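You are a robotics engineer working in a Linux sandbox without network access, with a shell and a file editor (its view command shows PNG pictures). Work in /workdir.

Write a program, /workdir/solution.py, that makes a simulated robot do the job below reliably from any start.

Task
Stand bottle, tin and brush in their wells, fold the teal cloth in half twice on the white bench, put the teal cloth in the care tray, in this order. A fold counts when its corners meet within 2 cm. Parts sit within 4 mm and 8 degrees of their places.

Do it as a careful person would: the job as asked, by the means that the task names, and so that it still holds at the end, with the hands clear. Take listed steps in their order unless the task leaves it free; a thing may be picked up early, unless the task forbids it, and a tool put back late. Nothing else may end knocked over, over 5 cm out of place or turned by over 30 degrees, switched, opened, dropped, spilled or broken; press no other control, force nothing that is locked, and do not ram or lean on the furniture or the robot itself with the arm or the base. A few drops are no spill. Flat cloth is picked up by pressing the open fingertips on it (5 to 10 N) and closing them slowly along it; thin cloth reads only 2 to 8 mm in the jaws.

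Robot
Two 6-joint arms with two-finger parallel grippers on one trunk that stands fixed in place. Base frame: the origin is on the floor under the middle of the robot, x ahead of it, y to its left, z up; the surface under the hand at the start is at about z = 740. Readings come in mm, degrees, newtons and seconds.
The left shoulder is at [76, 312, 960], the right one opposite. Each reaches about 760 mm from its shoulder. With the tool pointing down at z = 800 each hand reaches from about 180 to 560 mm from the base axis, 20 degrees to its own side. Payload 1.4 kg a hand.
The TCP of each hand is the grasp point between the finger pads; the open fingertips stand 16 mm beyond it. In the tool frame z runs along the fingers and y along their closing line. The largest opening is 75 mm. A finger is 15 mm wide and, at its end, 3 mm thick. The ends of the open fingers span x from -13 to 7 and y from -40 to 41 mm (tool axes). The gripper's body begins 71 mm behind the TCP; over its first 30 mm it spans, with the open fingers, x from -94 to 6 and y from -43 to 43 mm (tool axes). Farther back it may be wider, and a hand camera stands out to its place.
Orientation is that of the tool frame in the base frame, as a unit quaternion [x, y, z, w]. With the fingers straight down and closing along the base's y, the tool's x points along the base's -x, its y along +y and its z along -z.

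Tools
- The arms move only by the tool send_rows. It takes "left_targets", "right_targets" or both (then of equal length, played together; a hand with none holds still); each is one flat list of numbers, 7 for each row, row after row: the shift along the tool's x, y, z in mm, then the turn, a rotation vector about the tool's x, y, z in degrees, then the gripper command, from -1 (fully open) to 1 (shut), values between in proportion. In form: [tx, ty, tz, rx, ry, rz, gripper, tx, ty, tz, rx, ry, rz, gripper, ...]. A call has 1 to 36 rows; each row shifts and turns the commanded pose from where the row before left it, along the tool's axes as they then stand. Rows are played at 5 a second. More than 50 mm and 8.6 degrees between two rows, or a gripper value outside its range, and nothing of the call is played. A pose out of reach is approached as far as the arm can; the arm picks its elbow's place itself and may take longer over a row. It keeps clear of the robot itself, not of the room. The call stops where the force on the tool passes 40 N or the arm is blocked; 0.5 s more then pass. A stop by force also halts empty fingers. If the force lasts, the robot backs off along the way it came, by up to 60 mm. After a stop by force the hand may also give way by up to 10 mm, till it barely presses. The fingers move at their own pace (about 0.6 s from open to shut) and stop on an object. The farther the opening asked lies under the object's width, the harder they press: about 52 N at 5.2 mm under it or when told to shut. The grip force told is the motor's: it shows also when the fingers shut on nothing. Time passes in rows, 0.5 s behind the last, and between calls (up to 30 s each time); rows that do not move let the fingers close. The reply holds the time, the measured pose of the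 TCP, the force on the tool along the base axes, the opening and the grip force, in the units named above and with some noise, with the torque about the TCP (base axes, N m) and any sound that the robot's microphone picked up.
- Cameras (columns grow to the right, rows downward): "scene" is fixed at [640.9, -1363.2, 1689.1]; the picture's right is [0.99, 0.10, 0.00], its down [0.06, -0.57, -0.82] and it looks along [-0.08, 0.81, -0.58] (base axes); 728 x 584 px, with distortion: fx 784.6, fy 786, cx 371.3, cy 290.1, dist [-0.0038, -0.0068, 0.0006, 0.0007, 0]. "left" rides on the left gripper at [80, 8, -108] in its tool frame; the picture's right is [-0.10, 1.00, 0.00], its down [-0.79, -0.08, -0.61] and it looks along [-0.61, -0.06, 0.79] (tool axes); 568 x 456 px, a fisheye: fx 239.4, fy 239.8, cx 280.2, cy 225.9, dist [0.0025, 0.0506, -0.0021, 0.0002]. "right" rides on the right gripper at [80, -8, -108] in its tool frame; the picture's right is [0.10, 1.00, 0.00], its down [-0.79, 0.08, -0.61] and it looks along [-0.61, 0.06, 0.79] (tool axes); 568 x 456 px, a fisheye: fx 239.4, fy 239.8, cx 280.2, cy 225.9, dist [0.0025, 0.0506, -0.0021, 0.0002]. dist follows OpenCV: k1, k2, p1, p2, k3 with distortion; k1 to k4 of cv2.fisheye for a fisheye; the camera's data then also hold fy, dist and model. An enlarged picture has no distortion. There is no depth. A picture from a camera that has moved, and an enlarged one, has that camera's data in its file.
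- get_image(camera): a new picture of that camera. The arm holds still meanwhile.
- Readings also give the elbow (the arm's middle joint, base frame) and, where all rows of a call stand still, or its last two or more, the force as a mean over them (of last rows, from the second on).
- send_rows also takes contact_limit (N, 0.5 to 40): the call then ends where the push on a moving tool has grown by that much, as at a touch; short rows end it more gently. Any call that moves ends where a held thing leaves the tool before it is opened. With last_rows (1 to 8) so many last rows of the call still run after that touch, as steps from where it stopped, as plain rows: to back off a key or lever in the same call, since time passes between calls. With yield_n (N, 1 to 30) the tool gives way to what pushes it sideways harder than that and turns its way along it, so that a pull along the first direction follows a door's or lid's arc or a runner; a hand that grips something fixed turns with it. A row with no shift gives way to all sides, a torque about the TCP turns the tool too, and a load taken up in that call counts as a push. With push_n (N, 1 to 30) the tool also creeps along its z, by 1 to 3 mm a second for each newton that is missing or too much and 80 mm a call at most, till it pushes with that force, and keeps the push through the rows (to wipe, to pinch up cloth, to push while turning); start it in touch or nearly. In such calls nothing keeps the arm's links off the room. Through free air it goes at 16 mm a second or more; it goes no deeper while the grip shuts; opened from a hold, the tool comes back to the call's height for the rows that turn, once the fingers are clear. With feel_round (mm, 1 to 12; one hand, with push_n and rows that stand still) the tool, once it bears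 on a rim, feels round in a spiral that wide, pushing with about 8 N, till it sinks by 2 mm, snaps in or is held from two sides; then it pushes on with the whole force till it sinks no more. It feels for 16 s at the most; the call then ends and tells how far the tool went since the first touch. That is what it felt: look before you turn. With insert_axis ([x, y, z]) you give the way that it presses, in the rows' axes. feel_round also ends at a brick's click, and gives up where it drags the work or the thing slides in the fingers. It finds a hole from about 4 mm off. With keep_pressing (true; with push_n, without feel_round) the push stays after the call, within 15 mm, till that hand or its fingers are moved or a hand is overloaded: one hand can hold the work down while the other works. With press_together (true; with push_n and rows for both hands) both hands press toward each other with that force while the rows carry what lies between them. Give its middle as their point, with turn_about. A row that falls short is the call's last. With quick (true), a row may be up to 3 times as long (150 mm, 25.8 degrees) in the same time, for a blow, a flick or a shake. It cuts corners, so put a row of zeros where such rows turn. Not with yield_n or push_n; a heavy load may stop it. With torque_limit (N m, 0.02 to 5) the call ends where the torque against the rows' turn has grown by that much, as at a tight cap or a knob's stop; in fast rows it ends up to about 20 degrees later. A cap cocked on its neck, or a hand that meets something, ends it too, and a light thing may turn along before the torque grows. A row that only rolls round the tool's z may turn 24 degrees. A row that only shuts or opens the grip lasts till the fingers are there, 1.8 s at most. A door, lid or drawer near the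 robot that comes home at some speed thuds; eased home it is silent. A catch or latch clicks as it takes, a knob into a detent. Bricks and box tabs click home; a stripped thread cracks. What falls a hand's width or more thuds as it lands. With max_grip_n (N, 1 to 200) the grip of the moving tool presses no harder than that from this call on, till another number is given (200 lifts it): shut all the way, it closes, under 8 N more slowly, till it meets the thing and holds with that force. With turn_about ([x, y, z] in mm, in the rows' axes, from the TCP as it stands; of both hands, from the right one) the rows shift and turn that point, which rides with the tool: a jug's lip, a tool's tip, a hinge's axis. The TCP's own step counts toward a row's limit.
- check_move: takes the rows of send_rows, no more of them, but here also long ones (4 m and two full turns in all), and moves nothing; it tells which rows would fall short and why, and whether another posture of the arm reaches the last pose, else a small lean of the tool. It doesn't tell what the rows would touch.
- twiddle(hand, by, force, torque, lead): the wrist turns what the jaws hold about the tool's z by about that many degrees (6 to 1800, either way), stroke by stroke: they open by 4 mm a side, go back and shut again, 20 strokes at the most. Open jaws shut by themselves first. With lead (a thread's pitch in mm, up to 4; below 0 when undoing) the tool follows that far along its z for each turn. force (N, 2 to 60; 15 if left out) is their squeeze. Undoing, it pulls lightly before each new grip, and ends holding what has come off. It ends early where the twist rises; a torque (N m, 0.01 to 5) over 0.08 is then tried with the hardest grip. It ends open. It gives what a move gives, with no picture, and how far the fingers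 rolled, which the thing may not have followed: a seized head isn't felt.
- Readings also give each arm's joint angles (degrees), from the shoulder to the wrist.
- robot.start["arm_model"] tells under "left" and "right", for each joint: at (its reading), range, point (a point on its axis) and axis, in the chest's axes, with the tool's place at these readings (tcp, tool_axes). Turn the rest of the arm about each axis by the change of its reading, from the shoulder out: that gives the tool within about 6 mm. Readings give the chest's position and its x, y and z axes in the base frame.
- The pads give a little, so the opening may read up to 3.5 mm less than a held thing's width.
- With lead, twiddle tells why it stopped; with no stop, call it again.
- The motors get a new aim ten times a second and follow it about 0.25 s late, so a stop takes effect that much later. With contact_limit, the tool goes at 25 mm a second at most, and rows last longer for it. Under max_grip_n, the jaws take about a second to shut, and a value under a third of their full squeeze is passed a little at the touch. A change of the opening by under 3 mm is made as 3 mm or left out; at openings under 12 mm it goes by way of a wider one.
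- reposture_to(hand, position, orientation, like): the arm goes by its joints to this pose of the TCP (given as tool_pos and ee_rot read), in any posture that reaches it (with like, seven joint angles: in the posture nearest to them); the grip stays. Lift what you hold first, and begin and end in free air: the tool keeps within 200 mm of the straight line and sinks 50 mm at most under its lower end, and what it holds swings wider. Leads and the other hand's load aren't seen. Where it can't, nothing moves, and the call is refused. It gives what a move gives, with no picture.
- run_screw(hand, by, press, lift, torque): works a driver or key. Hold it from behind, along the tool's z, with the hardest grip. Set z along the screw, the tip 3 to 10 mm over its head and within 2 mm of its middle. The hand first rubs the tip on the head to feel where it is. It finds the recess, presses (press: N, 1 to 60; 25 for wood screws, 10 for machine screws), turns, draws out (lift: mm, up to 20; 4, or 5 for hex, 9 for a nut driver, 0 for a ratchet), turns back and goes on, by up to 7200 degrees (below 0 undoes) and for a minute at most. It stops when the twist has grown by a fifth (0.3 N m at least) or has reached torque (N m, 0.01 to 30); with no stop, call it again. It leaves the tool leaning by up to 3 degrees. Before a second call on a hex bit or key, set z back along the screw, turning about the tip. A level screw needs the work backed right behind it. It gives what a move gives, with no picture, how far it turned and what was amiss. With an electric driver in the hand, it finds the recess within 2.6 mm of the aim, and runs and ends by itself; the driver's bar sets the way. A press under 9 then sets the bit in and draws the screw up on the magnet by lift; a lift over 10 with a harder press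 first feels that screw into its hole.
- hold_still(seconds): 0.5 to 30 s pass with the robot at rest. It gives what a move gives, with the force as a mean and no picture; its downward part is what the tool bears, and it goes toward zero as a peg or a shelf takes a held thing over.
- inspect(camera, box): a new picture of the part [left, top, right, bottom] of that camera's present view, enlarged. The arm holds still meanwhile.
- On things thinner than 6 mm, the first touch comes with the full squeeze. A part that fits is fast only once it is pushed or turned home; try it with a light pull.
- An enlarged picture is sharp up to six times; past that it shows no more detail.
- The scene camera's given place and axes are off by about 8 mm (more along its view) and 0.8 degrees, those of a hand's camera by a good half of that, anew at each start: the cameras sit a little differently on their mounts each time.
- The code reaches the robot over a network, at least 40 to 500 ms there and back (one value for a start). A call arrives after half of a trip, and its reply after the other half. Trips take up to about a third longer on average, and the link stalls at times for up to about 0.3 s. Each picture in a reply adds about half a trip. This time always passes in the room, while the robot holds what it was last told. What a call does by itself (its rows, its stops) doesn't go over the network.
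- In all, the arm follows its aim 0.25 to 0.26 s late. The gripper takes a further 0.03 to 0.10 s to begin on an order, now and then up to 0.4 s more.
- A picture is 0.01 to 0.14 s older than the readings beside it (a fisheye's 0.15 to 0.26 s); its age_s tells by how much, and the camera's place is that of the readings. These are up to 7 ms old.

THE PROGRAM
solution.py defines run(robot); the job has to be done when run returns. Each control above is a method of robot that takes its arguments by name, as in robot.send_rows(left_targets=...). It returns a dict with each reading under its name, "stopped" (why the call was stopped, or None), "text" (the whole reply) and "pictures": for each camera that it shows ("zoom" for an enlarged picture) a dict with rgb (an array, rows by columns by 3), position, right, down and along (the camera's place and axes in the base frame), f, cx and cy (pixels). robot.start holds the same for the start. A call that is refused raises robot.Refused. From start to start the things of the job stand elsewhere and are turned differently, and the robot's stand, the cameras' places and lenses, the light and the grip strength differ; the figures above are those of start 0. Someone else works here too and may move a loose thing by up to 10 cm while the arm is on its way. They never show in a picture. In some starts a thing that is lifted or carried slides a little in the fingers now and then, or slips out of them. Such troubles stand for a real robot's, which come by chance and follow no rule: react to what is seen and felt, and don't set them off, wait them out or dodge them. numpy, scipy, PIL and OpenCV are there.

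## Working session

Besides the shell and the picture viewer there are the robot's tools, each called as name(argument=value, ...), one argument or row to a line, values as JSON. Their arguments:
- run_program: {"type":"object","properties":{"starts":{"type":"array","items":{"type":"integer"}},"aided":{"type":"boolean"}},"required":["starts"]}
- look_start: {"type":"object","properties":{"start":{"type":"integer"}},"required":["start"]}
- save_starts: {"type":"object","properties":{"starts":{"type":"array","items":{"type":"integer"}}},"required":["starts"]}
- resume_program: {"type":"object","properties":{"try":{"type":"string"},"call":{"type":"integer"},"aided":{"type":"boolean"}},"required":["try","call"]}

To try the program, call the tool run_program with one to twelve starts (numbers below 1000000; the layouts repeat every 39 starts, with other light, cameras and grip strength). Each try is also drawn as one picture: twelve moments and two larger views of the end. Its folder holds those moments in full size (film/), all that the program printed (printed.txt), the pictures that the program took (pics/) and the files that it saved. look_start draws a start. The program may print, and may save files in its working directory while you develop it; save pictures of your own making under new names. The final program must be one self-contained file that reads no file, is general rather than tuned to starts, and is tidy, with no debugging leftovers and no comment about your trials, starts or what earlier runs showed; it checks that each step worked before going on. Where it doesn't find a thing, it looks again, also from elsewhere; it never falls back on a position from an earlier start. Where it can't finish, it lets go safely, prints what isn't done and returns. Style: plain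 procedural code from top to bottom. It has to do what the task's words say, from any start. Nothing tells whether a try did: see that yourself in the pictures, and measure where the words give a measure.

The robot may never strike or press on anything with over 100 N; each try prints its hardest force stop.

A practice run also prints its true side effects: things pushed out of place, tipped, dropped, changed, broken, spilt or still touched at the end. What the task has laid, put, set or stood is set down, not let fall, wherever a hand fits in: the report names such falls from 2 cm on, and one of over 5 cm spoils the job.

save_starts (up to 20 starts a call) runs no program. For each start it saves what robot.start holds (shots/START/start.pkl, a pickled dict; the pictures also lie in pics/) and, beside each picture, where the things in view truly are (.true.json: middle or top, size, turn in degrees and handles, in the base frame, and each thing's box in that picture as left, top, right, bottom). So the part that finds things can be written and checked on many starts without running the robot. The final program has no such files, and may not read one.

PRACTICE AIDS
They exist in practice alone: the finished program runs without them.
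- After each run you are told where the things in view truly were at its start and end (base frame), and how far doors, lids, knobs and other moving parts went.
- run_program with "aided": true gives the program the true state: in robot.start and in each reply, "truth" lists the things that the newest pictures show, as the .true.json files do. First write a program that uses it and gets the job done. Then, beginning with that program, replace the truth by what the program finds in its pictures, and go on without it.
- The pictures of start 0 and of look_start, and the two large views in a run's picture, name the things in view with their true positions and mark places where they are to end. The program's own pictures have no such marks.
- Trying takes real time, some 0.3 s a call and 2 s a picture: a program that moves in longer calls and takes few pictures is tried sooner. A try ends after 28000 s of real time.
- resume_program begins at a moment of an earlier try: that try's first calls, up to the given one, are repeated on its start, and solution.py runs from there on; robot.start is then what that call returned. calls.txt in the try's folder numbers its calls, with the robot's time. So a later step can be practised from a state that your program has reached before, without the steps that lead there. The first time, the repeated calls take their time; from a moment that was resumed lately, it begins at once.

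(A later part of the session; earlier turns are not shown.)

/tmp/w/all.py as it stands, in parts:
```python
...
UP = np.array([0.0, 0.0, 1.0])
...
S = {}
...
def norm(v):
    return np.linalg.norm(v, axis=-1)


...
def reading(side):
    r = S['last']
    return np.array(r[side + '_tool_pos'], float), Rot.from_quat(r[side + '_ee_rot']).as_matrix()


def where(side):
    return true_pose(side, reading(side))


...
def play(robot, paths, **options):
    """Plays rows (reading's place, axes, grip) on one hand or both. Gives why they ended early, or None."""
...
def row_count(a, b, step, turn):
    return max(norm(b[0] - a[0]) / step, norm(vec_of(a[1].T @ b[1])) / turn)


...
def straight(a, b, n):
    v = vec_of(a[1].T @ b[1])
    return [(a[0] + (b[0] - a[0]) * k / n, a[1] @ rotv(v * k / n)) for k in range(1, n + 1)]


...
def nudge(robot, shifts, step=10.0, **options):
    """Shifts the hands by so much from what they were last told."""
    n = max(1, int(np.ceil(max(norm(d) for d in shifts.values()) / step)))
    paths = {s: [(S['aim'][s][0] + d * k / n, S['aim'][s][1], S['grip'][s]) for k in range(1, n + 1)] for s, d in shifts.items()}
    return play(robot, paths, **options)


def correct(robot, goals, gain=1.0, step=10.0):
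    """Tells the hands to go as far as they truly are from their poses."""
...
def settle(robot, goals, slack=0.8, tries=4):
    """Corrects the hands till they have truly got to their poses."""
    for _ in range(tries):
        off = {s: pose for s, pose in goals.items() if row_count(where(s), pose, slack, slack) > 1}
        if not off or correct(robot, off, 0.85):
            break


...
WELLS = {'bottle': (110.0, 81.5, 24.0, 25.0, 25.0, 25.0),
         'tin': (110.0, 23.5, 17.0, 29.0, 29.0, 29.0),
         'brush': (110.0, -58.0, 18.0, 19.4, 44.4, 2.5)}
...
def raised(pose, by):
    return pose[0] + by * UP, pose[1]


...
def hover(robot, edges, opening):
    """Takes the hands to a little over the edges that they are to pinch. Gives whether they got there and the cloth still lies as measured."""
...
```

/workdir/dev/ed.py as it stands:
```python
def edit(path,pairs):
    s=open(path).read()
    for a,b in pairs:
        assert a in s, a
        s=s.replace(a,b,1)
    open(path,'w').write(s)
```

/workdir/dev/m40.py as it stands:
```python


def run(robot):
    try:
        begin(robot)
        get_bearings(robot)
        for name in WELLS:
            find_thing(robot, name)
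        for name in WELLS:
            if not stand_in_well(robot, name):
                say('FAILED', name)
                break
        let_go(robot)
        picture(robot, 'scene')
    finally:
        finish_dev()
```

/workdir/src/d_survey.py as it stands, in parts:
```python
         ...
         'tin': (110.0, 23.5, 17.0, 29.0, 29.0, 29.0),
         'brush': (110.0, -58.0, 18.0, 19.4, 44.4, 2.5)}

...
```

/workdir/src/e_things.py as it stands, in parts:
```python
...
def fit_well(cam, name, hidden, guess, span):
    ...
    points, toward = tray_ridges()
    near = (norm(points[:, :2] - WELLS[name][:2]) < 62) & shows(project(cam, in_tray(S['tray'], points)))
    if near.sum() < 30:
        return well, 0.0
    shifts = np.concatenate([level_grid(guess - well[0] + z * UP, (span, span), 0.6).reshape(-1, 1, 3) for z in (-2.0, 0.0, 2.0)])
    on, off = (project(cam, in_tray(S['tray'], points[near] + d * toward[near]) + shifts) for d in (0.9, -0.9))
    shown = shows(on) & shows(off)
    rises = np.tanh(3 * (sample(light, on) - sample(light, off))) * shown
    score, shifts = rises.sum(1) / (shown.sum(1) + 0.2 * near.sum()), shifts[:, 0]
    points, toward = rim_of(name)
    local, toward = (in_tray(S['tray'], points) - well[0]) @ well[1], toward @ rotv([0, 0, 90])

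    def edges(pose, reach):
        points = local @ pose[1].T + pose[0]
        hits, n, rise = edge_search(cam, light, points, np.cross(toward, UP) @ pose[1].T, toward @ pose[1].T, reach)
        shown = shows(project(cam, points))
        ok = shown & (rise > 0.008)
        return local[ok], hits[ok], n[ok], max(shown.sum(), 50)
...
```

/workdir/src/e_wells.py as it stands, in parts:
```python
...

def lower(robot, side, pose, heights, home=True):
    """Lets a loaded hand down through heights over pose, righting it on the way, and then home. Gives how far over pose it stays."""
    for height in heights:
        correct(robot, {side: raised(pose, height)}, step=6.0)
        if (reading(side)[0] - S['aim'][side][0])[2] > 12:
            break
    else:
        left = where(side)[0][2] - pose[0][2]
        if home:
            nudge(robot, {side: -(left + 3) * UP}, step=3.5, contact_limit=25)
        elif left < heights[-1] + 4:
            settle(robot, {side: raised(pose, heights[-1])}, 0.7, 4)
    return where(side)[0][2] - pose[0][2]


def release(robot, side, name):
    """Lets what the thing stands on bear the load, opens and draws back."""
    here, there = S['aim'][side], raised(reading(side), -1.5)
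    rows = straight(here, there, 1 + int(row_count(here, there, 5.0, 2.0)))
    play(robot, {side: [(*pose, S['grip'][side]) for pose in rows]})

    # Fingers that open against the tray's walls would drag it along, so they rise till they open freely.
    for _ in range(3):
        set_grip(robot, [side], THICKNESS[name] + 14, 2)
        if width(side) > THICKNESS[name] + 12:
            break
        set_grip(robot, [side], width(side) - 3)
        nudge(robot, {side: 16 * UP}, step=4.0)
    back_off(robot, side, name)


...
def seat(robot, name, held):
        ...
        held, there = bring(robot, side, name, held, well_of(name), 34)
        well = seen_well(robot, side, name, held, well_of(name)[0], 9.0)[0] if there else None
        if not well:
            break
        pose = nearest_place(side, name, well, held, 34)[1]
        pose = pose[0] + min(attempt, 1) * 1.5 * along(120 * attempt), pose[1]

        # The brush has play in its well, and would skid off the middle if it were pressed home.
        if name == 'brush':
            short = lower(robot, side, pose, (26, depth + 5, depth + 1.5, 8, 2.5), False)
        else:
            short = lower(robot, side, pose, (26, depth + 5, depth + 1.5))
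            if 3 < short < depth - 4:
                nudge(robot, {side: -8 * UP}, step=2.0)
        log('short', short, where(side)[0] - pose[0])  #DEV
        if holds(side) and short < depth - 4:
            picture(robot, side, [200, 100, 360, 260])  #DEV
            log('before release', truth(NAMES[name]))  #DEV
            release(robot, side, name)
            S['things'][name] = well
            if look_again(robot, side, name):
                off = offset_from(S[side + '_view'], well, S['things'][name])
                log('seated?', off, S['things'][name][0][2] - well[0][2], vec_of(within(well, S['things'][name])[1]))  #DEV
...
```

```bash
cd /workdir && for n in 2010 1041 1044; do echo == $n; grep -A22 "FIT well brush" runs/088_start$n/log.txt | grep -v picture | cut -c1-190; done; cat src/b_move.py
```

```text
== 2010
  FIT well brush [0.96] foot [ 610.4 -387.7  746.5] tilt [0.1 0.1] change [-4.4  1.4  2.5] [0.1 0.1 0.1] 
  #222 t264.6 r n2 p[ 609.8 -386.   806.7] d[-1.3  1.  -1.7] dR[-0.5  0.1 -0.2] F[2.4 0.4 0.3] w30.0 g54.9  
  #223 t265.7 r n2 p[ 607.9 -386.1  798.6] d[-2.2  0.5 -3.8] dR[-0.4  0.3 -0.2] F[14.2  1.5 -1.8] w30.0 g54.7  
  #224 t266.5 r n1 p[ 608.4 -386.1  798.5] d[-2.5  0.2 -2.4] dR[-0.3  0.3 -0.1] F[-8.3 -0.1  0.3] w30.0 g55.4  
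  #225 t267.6 r n2 p[ 609.1 -386.4  792. ] d[-2.1 -0.4  0. ] dR[-0.2  0.2 -0.1] F[3.2 0.2 1.8] w30.0 g55.1  
  #226 t268.6 r n2 p[ 608.8 -384.3  784.1] d[-2.1  1.1  0. ] dR[-0.   0.1  0.2] F[10.2 -0.5 -0.2] w30.0 g54.9  
  #227 t269.7 r n1 p[ 607.7 -386.8  782.5] d[-3.1 -0.3 -1.6] dR[-0.   0.3 -0.2] F[-13.9   0.3   0.5] w30.0 g54.8  
  #228 t270.7 r n1 p[ 611.1 -386.2  785.5] d[-0.6 -0.5  0. ] dR[-0.   0.  -0.3] F[12.3  0.4 -0.3] w30.0 g54.9  
  #229 t271.6 r n1 p[ 607.9 -386.   780.8] d[-1.8 -0.7 -3.6] dR[-0.2  0.2 -0.2] F[ 5.9  0.1 -0.2] w30.0 g55.0  
  #230 t272.4 r n1 p[ 606.3 -385.8  782. ] d[-4.1 -0.6 -5.3] dR[-0.4  0.7 -0.2] F[-13.8   0.6   0.5] w30.0 g55.2  
short 0.39004416560953814 [-2.6  0.   0.4]
before release {'name': 'upholstery brush', 'centre': [602.0, -384.0, 767.0], 'size': [80.0, 31.0, 36.0], 'yaw': -90.0, 'tilt': 5, 'foot_top_z': [747.0, 787.0]}
  #232 t273.7 r n2 p[ 606.2 -386.5  780.2] d[-0.1 -0.8 -0.3] dR[-0. -0.  0.] F[ 2.2 -0.1  1.3] w30.0 g54.8  
  #233 t274.9 r n2 p[ 604.3 -386.2  777.7] d[-1.9 -0.5 -2.8] dR[-0. -0.  0.] F[-9.7  1.3  0. ] w45.2 g0.1  
  #234 t276.4 r n4 p[ 599.3 -383.6  815.7] d[-1.4 -1.6 -6.8] dR[-0.1  0.5  0.1] F[-2.8 -0.4 -1.4] w45.2 g0.0  
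  FIT free brush [1.0] foot [ 607.8 -387.2  746.7] tilt [-0.6  0.7]  true [602.0, -385.0, 762.0] tilt 0 err [ 5.6 -1.9  2.7]
seated? [-2.5  0.7  0. ] 0.2328458483665372 [-0.6  0.7  0.1]
  #237 t280.6 r n15 p[ 252.6 -300.9 1000.5] d[ 2.8 -0.8  0.3] dR[-0.4  0.6 -0.1] F[ 3.3 -0.6  1.7] w45.2 g0.0  
real time 451.95400953292847
== 1041
  FIT well brush [0.92] foot [ 521.7 -384.4  746.1] tilt [-0. -0.] change [-1.8 -2.2  2.1] [-0. -0. -0.] 
  #246 t354.2 r n2 p[ 519.5 -382.2  805.9] d[-1.4  0.7 -0.1] dR[ 0.1  0.2 -0.3] F[-1.7  0.7 -0.4] w30.0 g58.0  
  #247 t355.4 r n2 p[ 521.4 -384.5  800.5] d[-0.   1.   0.6] dR[ 0.1 -0.  -0.4] F[ 0.   0.7 -0.8] w30.0 g57.4  
  #248 t356.6 r n1 p[ 519.4 -384.2  794.8] d[-0.6  1.7 -0.8] dR[0.2 0.1 0. ] F[-5.6  1.6  0.3] w30.0 g57.4  
  #249 t357.8 r n2 p[ 519.9 -385.2  789.9] d[-0.7  1.5  0.3] dR[-0.  -0.1 -0. ] F[0.  0.4 0.3] w30.0 g57.2  
  #250 t359.1 r n2 p[ 521.  -384.   783.3] d[0.3 2.3 0.4] dR[-0.1  0.1  0.1] F[ 4.5 -1.2  0.5] w30.0 g58.3  
  #251 t360.2 r n1 p[ 520.1 -386.1  780.7] d[ 0.2  1.  -2.2] dR[-0.1 -0.1  0.2] F[ 4.7  0.1 -0.7] w30.0 g57.6  
  #252 t361.3 r n1 p[ 519.4 -385.7  780.8] d[-0.4  0.3 -4.2] dR[-0.2  0.1  0.1] F[ 0.7 -0.8 -0.7] w30.0 g57.5  
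  #253 t362.4 r n1 p[ 517.9 -384.7  781.1] d[-2.4  0.7 -5.8] dR[-0.1  0.7 -0. ] F[ 0.3 -0.8 -0.7] w30.0 g57.8  
  #254 t363.5 r n1 p[ 519.8 -385.4  784.2] d[-2.3  0.2 -4.6] dR[-0.2  0.4 -0.1] F[ 5.1 -1.8 -0.7] w30.0 g57.7  
short 3.468729181841809 [-0.  -0.5  3.5]
before release {'name': 'upholstery brush', 'centre': [504.0, -384.0, 766.0], 'size': [80.0, 31.0, 36.0], 'yaw': -90.0, 'tilt': 1, 'foot_top_z': [747.0, 784.0]}
  #256 t365.3 r n2 p[ 518.1 -384.9  781.1] d[-1.7  0.5 -1.5] dR[0.  0.3 0.2] F[ 1.  -1.  -0.6] w30.0 g58.0  
  #257 t366.9 r n2 p[ 518.5 -385.4  780.9] d[-1.3  0.  -1.8] dR[-0.1  0.1  0. ] F[ 1.6 -0.4  0.2] w45.2 g0.0  
  #258 t368.5 r n4 p[ 518.3 -383.2  820.9] d[-0.5 -1.7 -4.8] dR[0.  0.  0.2] F[ 6.  -2.6 -2.2] w45.2 g0.1  
  FIT free brush [0.94] foot [ 519.2 -383.4  746.3] tilt [ 0.  -0.5]  true [502.0, -385.0, 762.0] tilt 0 err [17.2  1.4  2.3]
seated? [-2.5  0.9  0. ] 0.22837070519915414 [ 0.  -0.5 -0.1]
  #261 t373.1 r n13 p[ 234.1 -381.9 1000.6] d[ 1.7 -1.5  0.5] dR[-0.7 -0.3 -0.2] F[ 3.  -1.4  2. ] w45.2 g0.1  
real time 543.0379195213318
== 1044
  FIT well brush [0.92] foot [ 554.2 -339.4  743.5] tilt [-0.  0.] change [-5.1  2.1 -0.5] [-0.   0.  -0.1] 
  #249 t314.0 r n2 p[ 552.4 -338.4  801.1] d[-1.3  1.  -2.5] dR[-0.2  0.4  0.1] F[-11.4   1.6  -0.1] w30.0 g49.8  
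  #250 t314.9 r n1 p[ 555.  -340.8  800.4] d[-0.2  0.1  1. ] dR[-0.3  0.  -0.1] F[ 1.2 -0.7  0.3] w30.0 g49.5  
  #251 t316.0 r n2 p[ 553.1 -340.6  793.4] d[-1.  -0.5  1. ] dR[-0.4  0.1 -0.2] F[ 0.2 -0.1  0.1] w30.0 g50.4  
  #252 t317.2 r n2 p[ 553.3 -340.1  785. ] d[-1.7 -0.7  0.1] dR[-0.3  0.4  0. ] F[-3.   1.4 -0.6] w30.0 g49.7  
  #253 t318.1 r n1 p[ 555.1 -340.9  780.8] d[-0.5 -1.7  0.5] dR[-0.3  0.2 -0.1] F[ 1.  -0.7  0.6] w30.0 g49.8  
  #254 t319.0 r n1 p[ 554.7 -340.   780.3] d[ 0.1 -1.7  0.4] dR[-0.3  0.1 -0.1] F[-0.3  0.1  0. ] w30.0 g49.8  
  #255 t319.9 r n1 p[ 552.8 -341.1  778.1] d[-1.2 -2.8 -1.9] dR[-0.4  0.3 -0.2] F[-6.9  1.5  2.1] w30.0 g50.2  
  #256 t320.8 r n1 p[ 555.  -339.3  780. ] d[ 0. -2. -2.] dR[-0.3  0.1 -0.1] F[ 9.2 -0.9 -0.9] w30.0 g49.7  
  #257 t321.7 r n1 p[ 552.8 -339.5  778.2] d[-1.3 -1.7 -4.1] dR[-0.3  0.3  0. ] F[-7.1  0.6  0.3] w30.0 g49.2  
short 0.30814801128610725 [-1.2  0.5  0.3]
before release {'name': 'upholstery brush', 'centre': [554.0, -335.0, 763.0], 'size': [80.0, 31.0, 36.0], 'yaw': -90.0, 'tilt': 1, 'foot_top_z': [744.0, 781.0]}
  #259 t323.2 r n2 p[ 553.1 -340.6  777.9] d[ 0.3 -1.1  1.2] dR[-0.1 -0.1 -0.2] F[-0.1 -0.7  1.6] w30.0 g48.9  
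  #260 t324.5 r n2 p[ 553.1 -340.4  777.9] d[ 0.3 -0.9  1.2] dR[-0.1 -0.1 -0.2] F[0.6 0.5 0.1] w45.0 g0.0  
  #261 t326.0 r n4 p[ 550.8 -336.6  815.6] d[-2.  -0.2 -7.2] dR[-0.2  0.6  0.1] F[-0.5  0.  -0.8] w45.0 g0.0  
  FIT free brush [1.0] foot [ 553.6 -338.1  744.7] tilt [-0.3 -0. ]  true [554.0, -335.0, 762.0] tilt 0 err [-0.5 -3.1  0.7]
seated? [-0.5  0.7  0. ] 1.2012700824516287 [-0.3 -0.  -0.1]
  #264 t330.8 r n17 p[ 182.1 -444.   999.8] d[-0.1  1.6 -0.3] dR[-0.2  0.5  0.1] F[ 2.9 -2.4  1.8] w45.0 g0.0  
real time 528.7962729930878


# ---------------------------------------------------------------- moving

def note(reply):
    if 'left_tool_pos' in reply:
        S['last'] = reply
    return reply


def reading(side):
    r = S['last']
    return np.array(r[side + '_tool_pos'], float), Rot.from_quat(r[side + '_ee_rot']).as_matrix()


def where(side):
    return true_pose(side, reading(side))


def width(side):
    return S['last'][side + '_gripper_width']


def squeeze(side):
    return S['last'][side + '_grasp_force']


def grip_for(opening):
    return float(np.clip(1 - opening / 37.5, -1, 1))


def begin(robot):
    S.clear()
    note(robot.start)
    S['errors'] = {s: np.zeros(16) for s in SIDES}
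    S['sightings'] = {s: [] for s in SIDES}
    S['tips'] = {s: [] for s in SIDES}
    S['things'], S['seated'], S['missed'] = {}, [], []
    S['aim'] = {s: reading(s) for s in SIDES}
    S['grip'] = {s: grip_for(width(s)) if squeeze(s) < 3 else 1.0 for s in SIDES}


def play(robot, paths, **options):
    """Plays rows (reading's place, axes, grip) on one hand or both. Gives why they ended early, or None."""
    n = max(len(rows) for rows in paths.values())
    paths = {s: rows + rows[-1:] * (n - len(rows)) for s, rows in paths.items()}
    for first in range(0, n, 36):
        targets = {}
        for s, rows in paths.items():
            p, R = S['aim'][s]
            flat = []
            for p1, R1, g in rows[first:first + 36]:
                flat += [*(R.T @ (p1 - p)), *vec_of(R.T @ R1), g]
                p, R = p1, R1
            targets[s + '_targets'] = [round(float(x), 4) for x in flat]
            S['aim'][s], S['grip'][s] = (p, R), g
        why = note(robot.send_rows(**targets, **options))['stopped']
        log_play(paths, options)  #DEV
        if not why and 'push_n' not in options and any(norm(reading(s)[0] - S['aim'][s][0]) > 30 for s in paths):
            why = 'fell short'
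        if why or 'push_n' in options:
            take_up(paths)
        if why:
            return why
    return None


def take_up(sides, part=1.0):
    """Draws what the hands are believed to be told toward what they read."""
    for s in sides:
        (p, R), (p1, R1) = S['aim'][s], reading(s)
        S['aim'][s] = p + part * (p1 - p), R @ rotv(part * vec_of(R.T @ R1))


def row_count(a, b, step, turn):
    return max(norm(b[0] - a[0]) / step, norm(vec_of(a[1].T @ b[1])) / turn)


def swing(side, a, b):
    """The most that a joint of shoulder or elbow turns between two poses."""
    return np.abs(joints_for(side, *b)[0] - joints_for(side, *a)[0])[:3].max()


def straight(a, b, n):
    v = vec_of(a[1].T @ b[1])
    return [(a[0] + (b[0] - a[0]) * k / n, a[1] @ rotv(v * k / n)) for k in range(1, n + 1)]


def by_joints(side, a, b, step, turn):
    qa, qb = joints_for(side, *a)[0], joints_for(side, *b)[0]
    fine = [pose_for(side, qa + (qb - qa) * k / 30) for k in range(31)]
    n = max(1, int(np.ceil(30 * max(row_count(u, v, step, turn) for u, v in zip(fine, fine[1:])))))
    return [pose_for(side, qa + (qb - qa) * k / n) for k in range(1, n + 1)]


def move(robot, goals, step=25.0, turn=7.0, opening=None, **options):
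    """Takes the hands on straight lines through their poses, in step with each other, and evenly to an opening if one is given."""
    goals = {s: [reading_for(s, pose) for pose in (g if isinstance(g, list) else [g])] for s, g in goals.items()}
    here = {s: S['aim'][s] for s in goals}
    paths = {s: [] for s in goals}
    for k in range(max(len(g) for g in goals.values())):
        there = {s: g[min(k, len(g) - 1)] for s, g in goals.items()}
        n = max(1, int(np.ceil(max(max(row_count(here[s], there[s], step, turn), swing(s, here[s], there[s]) / 6) for s in goals))))
        for s in goals:
            paths[s] += [(*pose, S['grip'][s]) for pose in straight(here[s], there[s], n)]
        here = there
    if opening is not None:
        paths = {s: [(p, R, g + (grip_for(opening) - g) * k / len(rows)) for k, (p, R, g) in enumerate(rows, 1)] for s, rows in paths.items()}
    return play(robot, paths, **options)


def travel(robot, goals, step=40.0, turn=8.0):
    """Takes the hands through free air by their joints, never much below the lower end of a leg."""
    paths = {}
    for s, g in goals.items():
        here, paths[s] = S['aim'][s], []
        for pose in g if isinstance(g, list) else [g]:
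            there = reading_for(s, pose)
            floor = min(here[0][2], there[0][2])
            for p, R in by_joints(s, here, there, 0.9 * step, turn)[:-1]:
                for z in np.arange(floor, p[2], -5.0):
                    if joints_for(s, at(p, z), R)[1] > 0:
                        p = at(p, z)
                        break
                paths[s].append((p, R))
            paths[s].append(there)
            here = there
        rows, here = [], S['aim'][s]
        for pose in paths[s]:
            rows += straight(here, pose, max(1, int(np.ceil(row_count(here, pose, 49.0, 8.5)))))
            here = pose
        paths[s] = [(*pose, S['grip'][s]) for pose in rows]
    why = play(robot, paths)
    take_up(goals, 0.3)
    return why


def nudge(robot, shifts, step=10.0, **options):
    """Shifts the hands by so much from what they were last told."""
    n = max(1, int(np.ceil(max(norm(d) for d in shifts.values()) / step)))
    paths = {s: [(S['aim'][s][0] + d * k / n, S['aim'][s][1], S['grip'][s]) for k in range(1, n + 1)] for s, d in shifts.items()}
    return play(robot, paths, **options)


def correct(robot, goals, gain=1.0, step=10.0):
    """Tells the hands to go as far as they truly are from their poses."""
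    paths = {}
    for s, pose in goals.items():
        (p, R), (p1, R1), here = reading_for(s, pose), reading(s), S['aim'][s]
        there = here[0] + gain * (p - p1), rotv(gain * vec_of(R @ R1.T)) @ here[1]
        paths[s] = [(*x, S['grip'][s]) for x in straight(here, there, 1 + int(row_count(here, there, step, 4.0)))]
    return play(robot, paths)


def settle(robot, goals, slack=0.8, tries=4):
    """Corrects the hands till they have truly got to their poses."""
    for _ in range(tries):
        off = {s: pose for s, pose in goals.items() if row_count(where(s), pose, slack, slack) > 1}
        if not off or correct(robot, off, 0.85):
            break


def set_grip(robot, sides, opening, rows=1, **options):
    g = grip_for(opening)
    paths = {s: [(*S['aim'][s], S['grip'][s] + (g - S['grip'][s]) * k / rows) for k in range(1, rows + 1)] for s in sides}
    return play(robot, paths, **options)


def wait(robot, sides, rows=1, **options):
    return play(robot, {s: [(*S['aim'][s], S['grip'][s])] * rows for s in sides}, **options)
```

```bash
cd /workdir && cat dev/ed.py && python3 - <<'E'
import sys
sys.path.insert(0,'dev'); from ed import edit
edit('src/e_things.py', """    score, shifts = rises.sum(1) / (shown.sum(1) + 0.2 * near.sum()), shifts[:, 0]
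""", """
    # Little shows of the brush's well, so the long walls round it count less.
    weights = np.where((points[near, 2] == WELLS[name][2]) | (name != 'brush'), 1.0, 0.3)
    score, shifts = rises @ weights / (shown @ weights + 0.2 * weights.sum()), shifts[:, 0]
""")
edit('src/e_wells.py', '''def lower(robot, side, pose, heights, home=True):
    """Lets a loaded hand down through heights over pose, righting it on the way, and then home. Gives how far over pose it stays."""
    for height in heights:
        correct(robot, {side: raised(pose, height)}, step=6.0)
        if (reading(side)[0] - S['aim'][side][0])[2] > 12:
            break
    else:
        left = where(side)[0][2] - pose[0][2]
        if home:
            nudge(robot, {side: -(left + 3) * UP}, step=3.5, contact_limit=25)
        elif left < heights[-1] + 4:
            settle(robot, {side: raised(pose, heights[-1])}, 0.7, 4)
    return where(side)[0][2] - pose[0][2]


def release(robot, side, name):
    """Lets what the thing stands on bear the load, opens and draws back."""
    here, there = S['aim'][side], raised(reading(side), -1.5)
    rows = straight(here, there, 1 + int(row_count(here, there, 5.0, 2.0)))
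    play(robot, {side: [(*pose, S['grip'][side]) for pose in rows]})
''', '''def lower(robot, side, pose, heights, home=True):
    """Lets a loaded hand down through heights over pose, righting it on the way, and then home. Gives how far over pose it stays."""
    for height in heights:
        correct(robot, {side: raised(pose, height)}, step=6.0)
        if (reading(side)[0] - S['aim'][side][0])[2] > 12:
            break
    else:
        if home:
            nudge(robot, {side: (pose[0][2] - 3 - where(side)[0][2]) * UP}, step=3.5, contact_limit=25)
        for tried in range(0 if home else 8):
            off = where(side)[0] - pose[0]
            if off[2] > heights[-1] + 7 or (off[2] < heights[-1] + 2.5 and norm(off[:2]) < 0.8 + 0.15 * tried):
                break
            correct(robot, {side: raised(pose, heights[-1])}, 0.7)
    return where(side)[0][2] - pose[0][2]


def release(robot, side, name, home=True):
    """Lets what a thing that is home stands on bear the load, opens and draws back."""
    if home:
        here, there = S['aim'][side], raised(reading(side), -1.5)
        rows = straight(here, there, 1 + int(row_count(here, there, 5.0, 2.0)))
        play(robot, {side: [(*pose, S['grip'][side]) for pose in rows]})
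''')
edit('src/e_wells.py', '''        if name == 'brush':
            short = lower(robot, side, pose, (26, depth + 5, depth + 1.5, 8, 2.5), False)
        else:
            short = lower(robot, side, pose, (26, depth + 5, depth + 1.5))
            if 3 < short < depth - 4:
                nudge(robot, {side: -8 * UP}, step=2.0)
''', '''        home = name != 'brush'
        short = lower(robot, side, pose, (26, depth + 5, depth + 1.5) + (() if home else (8, 3)), home)
        if home and 3 < short < depth - 4:
            nudge(robot, {side: -8 * UP}, step=2.0)
''')
edit('src/e_wells.py', '''            release(robot, side, name)
            S['things'][name] = well
''', '''            release(robot, side, name, home)
            S['things'][name] = well
''')
E
sed -n '/^def seat/,/^def stand_in/p' src/e_wells.py; cat dev/mk.sh; dev/mk.sh dev/m40.py
```

```text
def edit(path,pairs):
    s=open(path).read()
    for a,b in pairs:
        assert a in s, a
        s=s.replace(a,b,1)
    open(path,'w').write(s)
def seat(robot, name, held):
    """Stands the thing in the right hand in its well, else on the cloth. Gives whether it has set it down."""
    side, depth = 'right', WELLS[name][2] - 4
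    for attempt in range(4):
        held, there = bring(robot, side, name, held, well_of(name), 34)
        well = seen_well(robot, side, name, held, well_of(name)[0], 9.0)[0] if there else None
        if not well:
            break
        pose = nearest_place(side, name, well, held, 34)[1]
        pose = pose[0] + min(attempt, 1) * 1.5 * along(120 * attempt), pose[1]

        # The brush has play in its well, and would skid off the middle if it were pressed home.
        if name == 'brush':
            short = lower(robot, side, pose, (26, depth + 5, depth + 1.5, 8, 2.5), False)
        else:
            short = lower(robot, side, pose, (26, depth + 5, depth + 1.5))
            if 3 < short < depth - 4:
                nudge(robot, {side: -8 * UP}, step=2.0)
        log('short', short, where(side)[0] - pose[0])  #DEV
        if holds(side) and short < depth - 4:
            picture(robot, side, [200, 100, 360, 260])  #DEV
            log('before release', truth(NAMES[name]))  #DEV
            release(robot, side, name)
            S['things'][name] = well
            if look_again(robot, side, name):
                off = offset_from(S[side + '_view'], well, S['things'][name])
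                log('seated?', off, S['things'][name][0][2] - well[0][2], vec_of(within(well, S['things'][name])[1]))  #DEV
                if norm(off) < 7 and S['things'][name][1][2, 2] > np.cos(np.radians(6)):
                    S['things'][name] = well_of(name)
                    S['seated'].append(name)
            return True
    return held is not None and set_down(robot, side, name, held, handover_spots()[0])


def stand_in_well(robot, name):
#!/bin/bash
# dev build: parts + dev helpers + given main
cd /workdir; cat src/[a-x]_*.py src/y_dev.py "$@" > solution.py; python3 -m py_compile solution.py && wc -l solution.py
2434 solution.pyTraceback (most recent call last):
  File "<stdin>", line 3, in <module>
TypeError: edit() takes 2 positional arguments but 3 were given
```

```bash
cd /workdir && python3 - <<'E'
import sys
sys.path.insert(0,'dev'); from ed import edit
edit('src/e_things.py', [("""    score, shifts = rises.sum(1) / (shown.sum(1) + 0.2 * near.sum()), shifts[:, 0]
""", """
    # Little shows of the brush's well, so the long walls round it count less.
    weights = np.where((points[near, 2] == WELLS[name][2]) | (name != 'brush'), 1.0, 0.3)
    score, shifts = rises @ weights / (shown @ weights + 0.2 * weights.sum()), shifts[:, 0]
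""")])
edit('src/d_survey.py', [("19.4, 44.4, 2.5", "19.4, 45.0, 2.5")])
edit('src/e_wells.py', [('''        left = where(side)[0][2] - pose[0][2]
        if home:
            nudge(robot, {side: -(left + 3) * UP}, step=3.5, contact_limit=25)
        elif left < heights[-1] + 4:
            settle(robot, {side: raised(pose, heights[-1])}, 0.7, 4)
    return where(side)[0][2] - pose[0][2]


def release(robot, side, name):
    """Lets what the thing stands on bear the load, opens and draws back."""
    here, there = S['aim'][side], raised(reading(side), -1.5)
    rows = straight(here, there, 1 + int(row_count(here, there, 5.0, 2.0)))
    play(robot, {side: [(*pose, S['grip'][side]) for pose in rows]})
''', '''        if home:
            nudge(robot, {side: (pose[0][2] - 3 - where(side)[0][2]) * UP}, step=3.5, contact_limit=25)
        else:
            hover(robot, side, raised(pose, heights[-1]))
    return where(side)[0][2] - pose[0][2]


def release(robot, side, name, home=True):
    """Lets the ground bear the load of a thing that is home, opens and draws back."""
    if home:
        here, there = S['aim'][side], raised(reading(side), -1.5)
        rows = straight(here, there, 1 + int(row_count(here, there, 5.0, 2.0)))
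        play(robot, {side: [(*pose, S['grip'][side]) for pose in rows]})
'''),
('''def lower(robot''', '''def hover(robot, side, pose):
    """Corrects a hand till it rests closely over pose, unless something holds it up."""
    for tried in range(8):
        off = where(side)[0] - pose[0]
        if off[2] > 7 or (off[2] < 2.5 and norm(off[:2]) < 0.8 + 0.15 * tried):
            break
        correct(robot, {side: pose}, 0.7)


def lower(robot'''),
('''        if name == 'brush':
            short = lower(robot, side, pose, (26, depth + 5, depth + 1.5, 8, 2.5), False)
        else:
            short = lower(robot, side, pose, (26, depth + 5, depth + 1.5))
            if 3 < short < depth - 4:
                nudge(robot, {side: -8 * UP}, step=2.0)
''', '''        home = name != 'brush'
        short = lower(robot, side, pose, (26, depth + 5, depth + 1.5) + (() if home else (8, 3)), home)
        if home and 3 < short < depth - 4:
            nudge(robot, {side: -8 * UP}, step=2.0)
'''),
('''            release(robot, side, name)
            S['things'][name] = well
''', '''            release(robot, side, name, home)
            S['things'][name] = well
''')])
E
dev/mk.sh dev/m40.py
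```

```text
2444 solution.py
```

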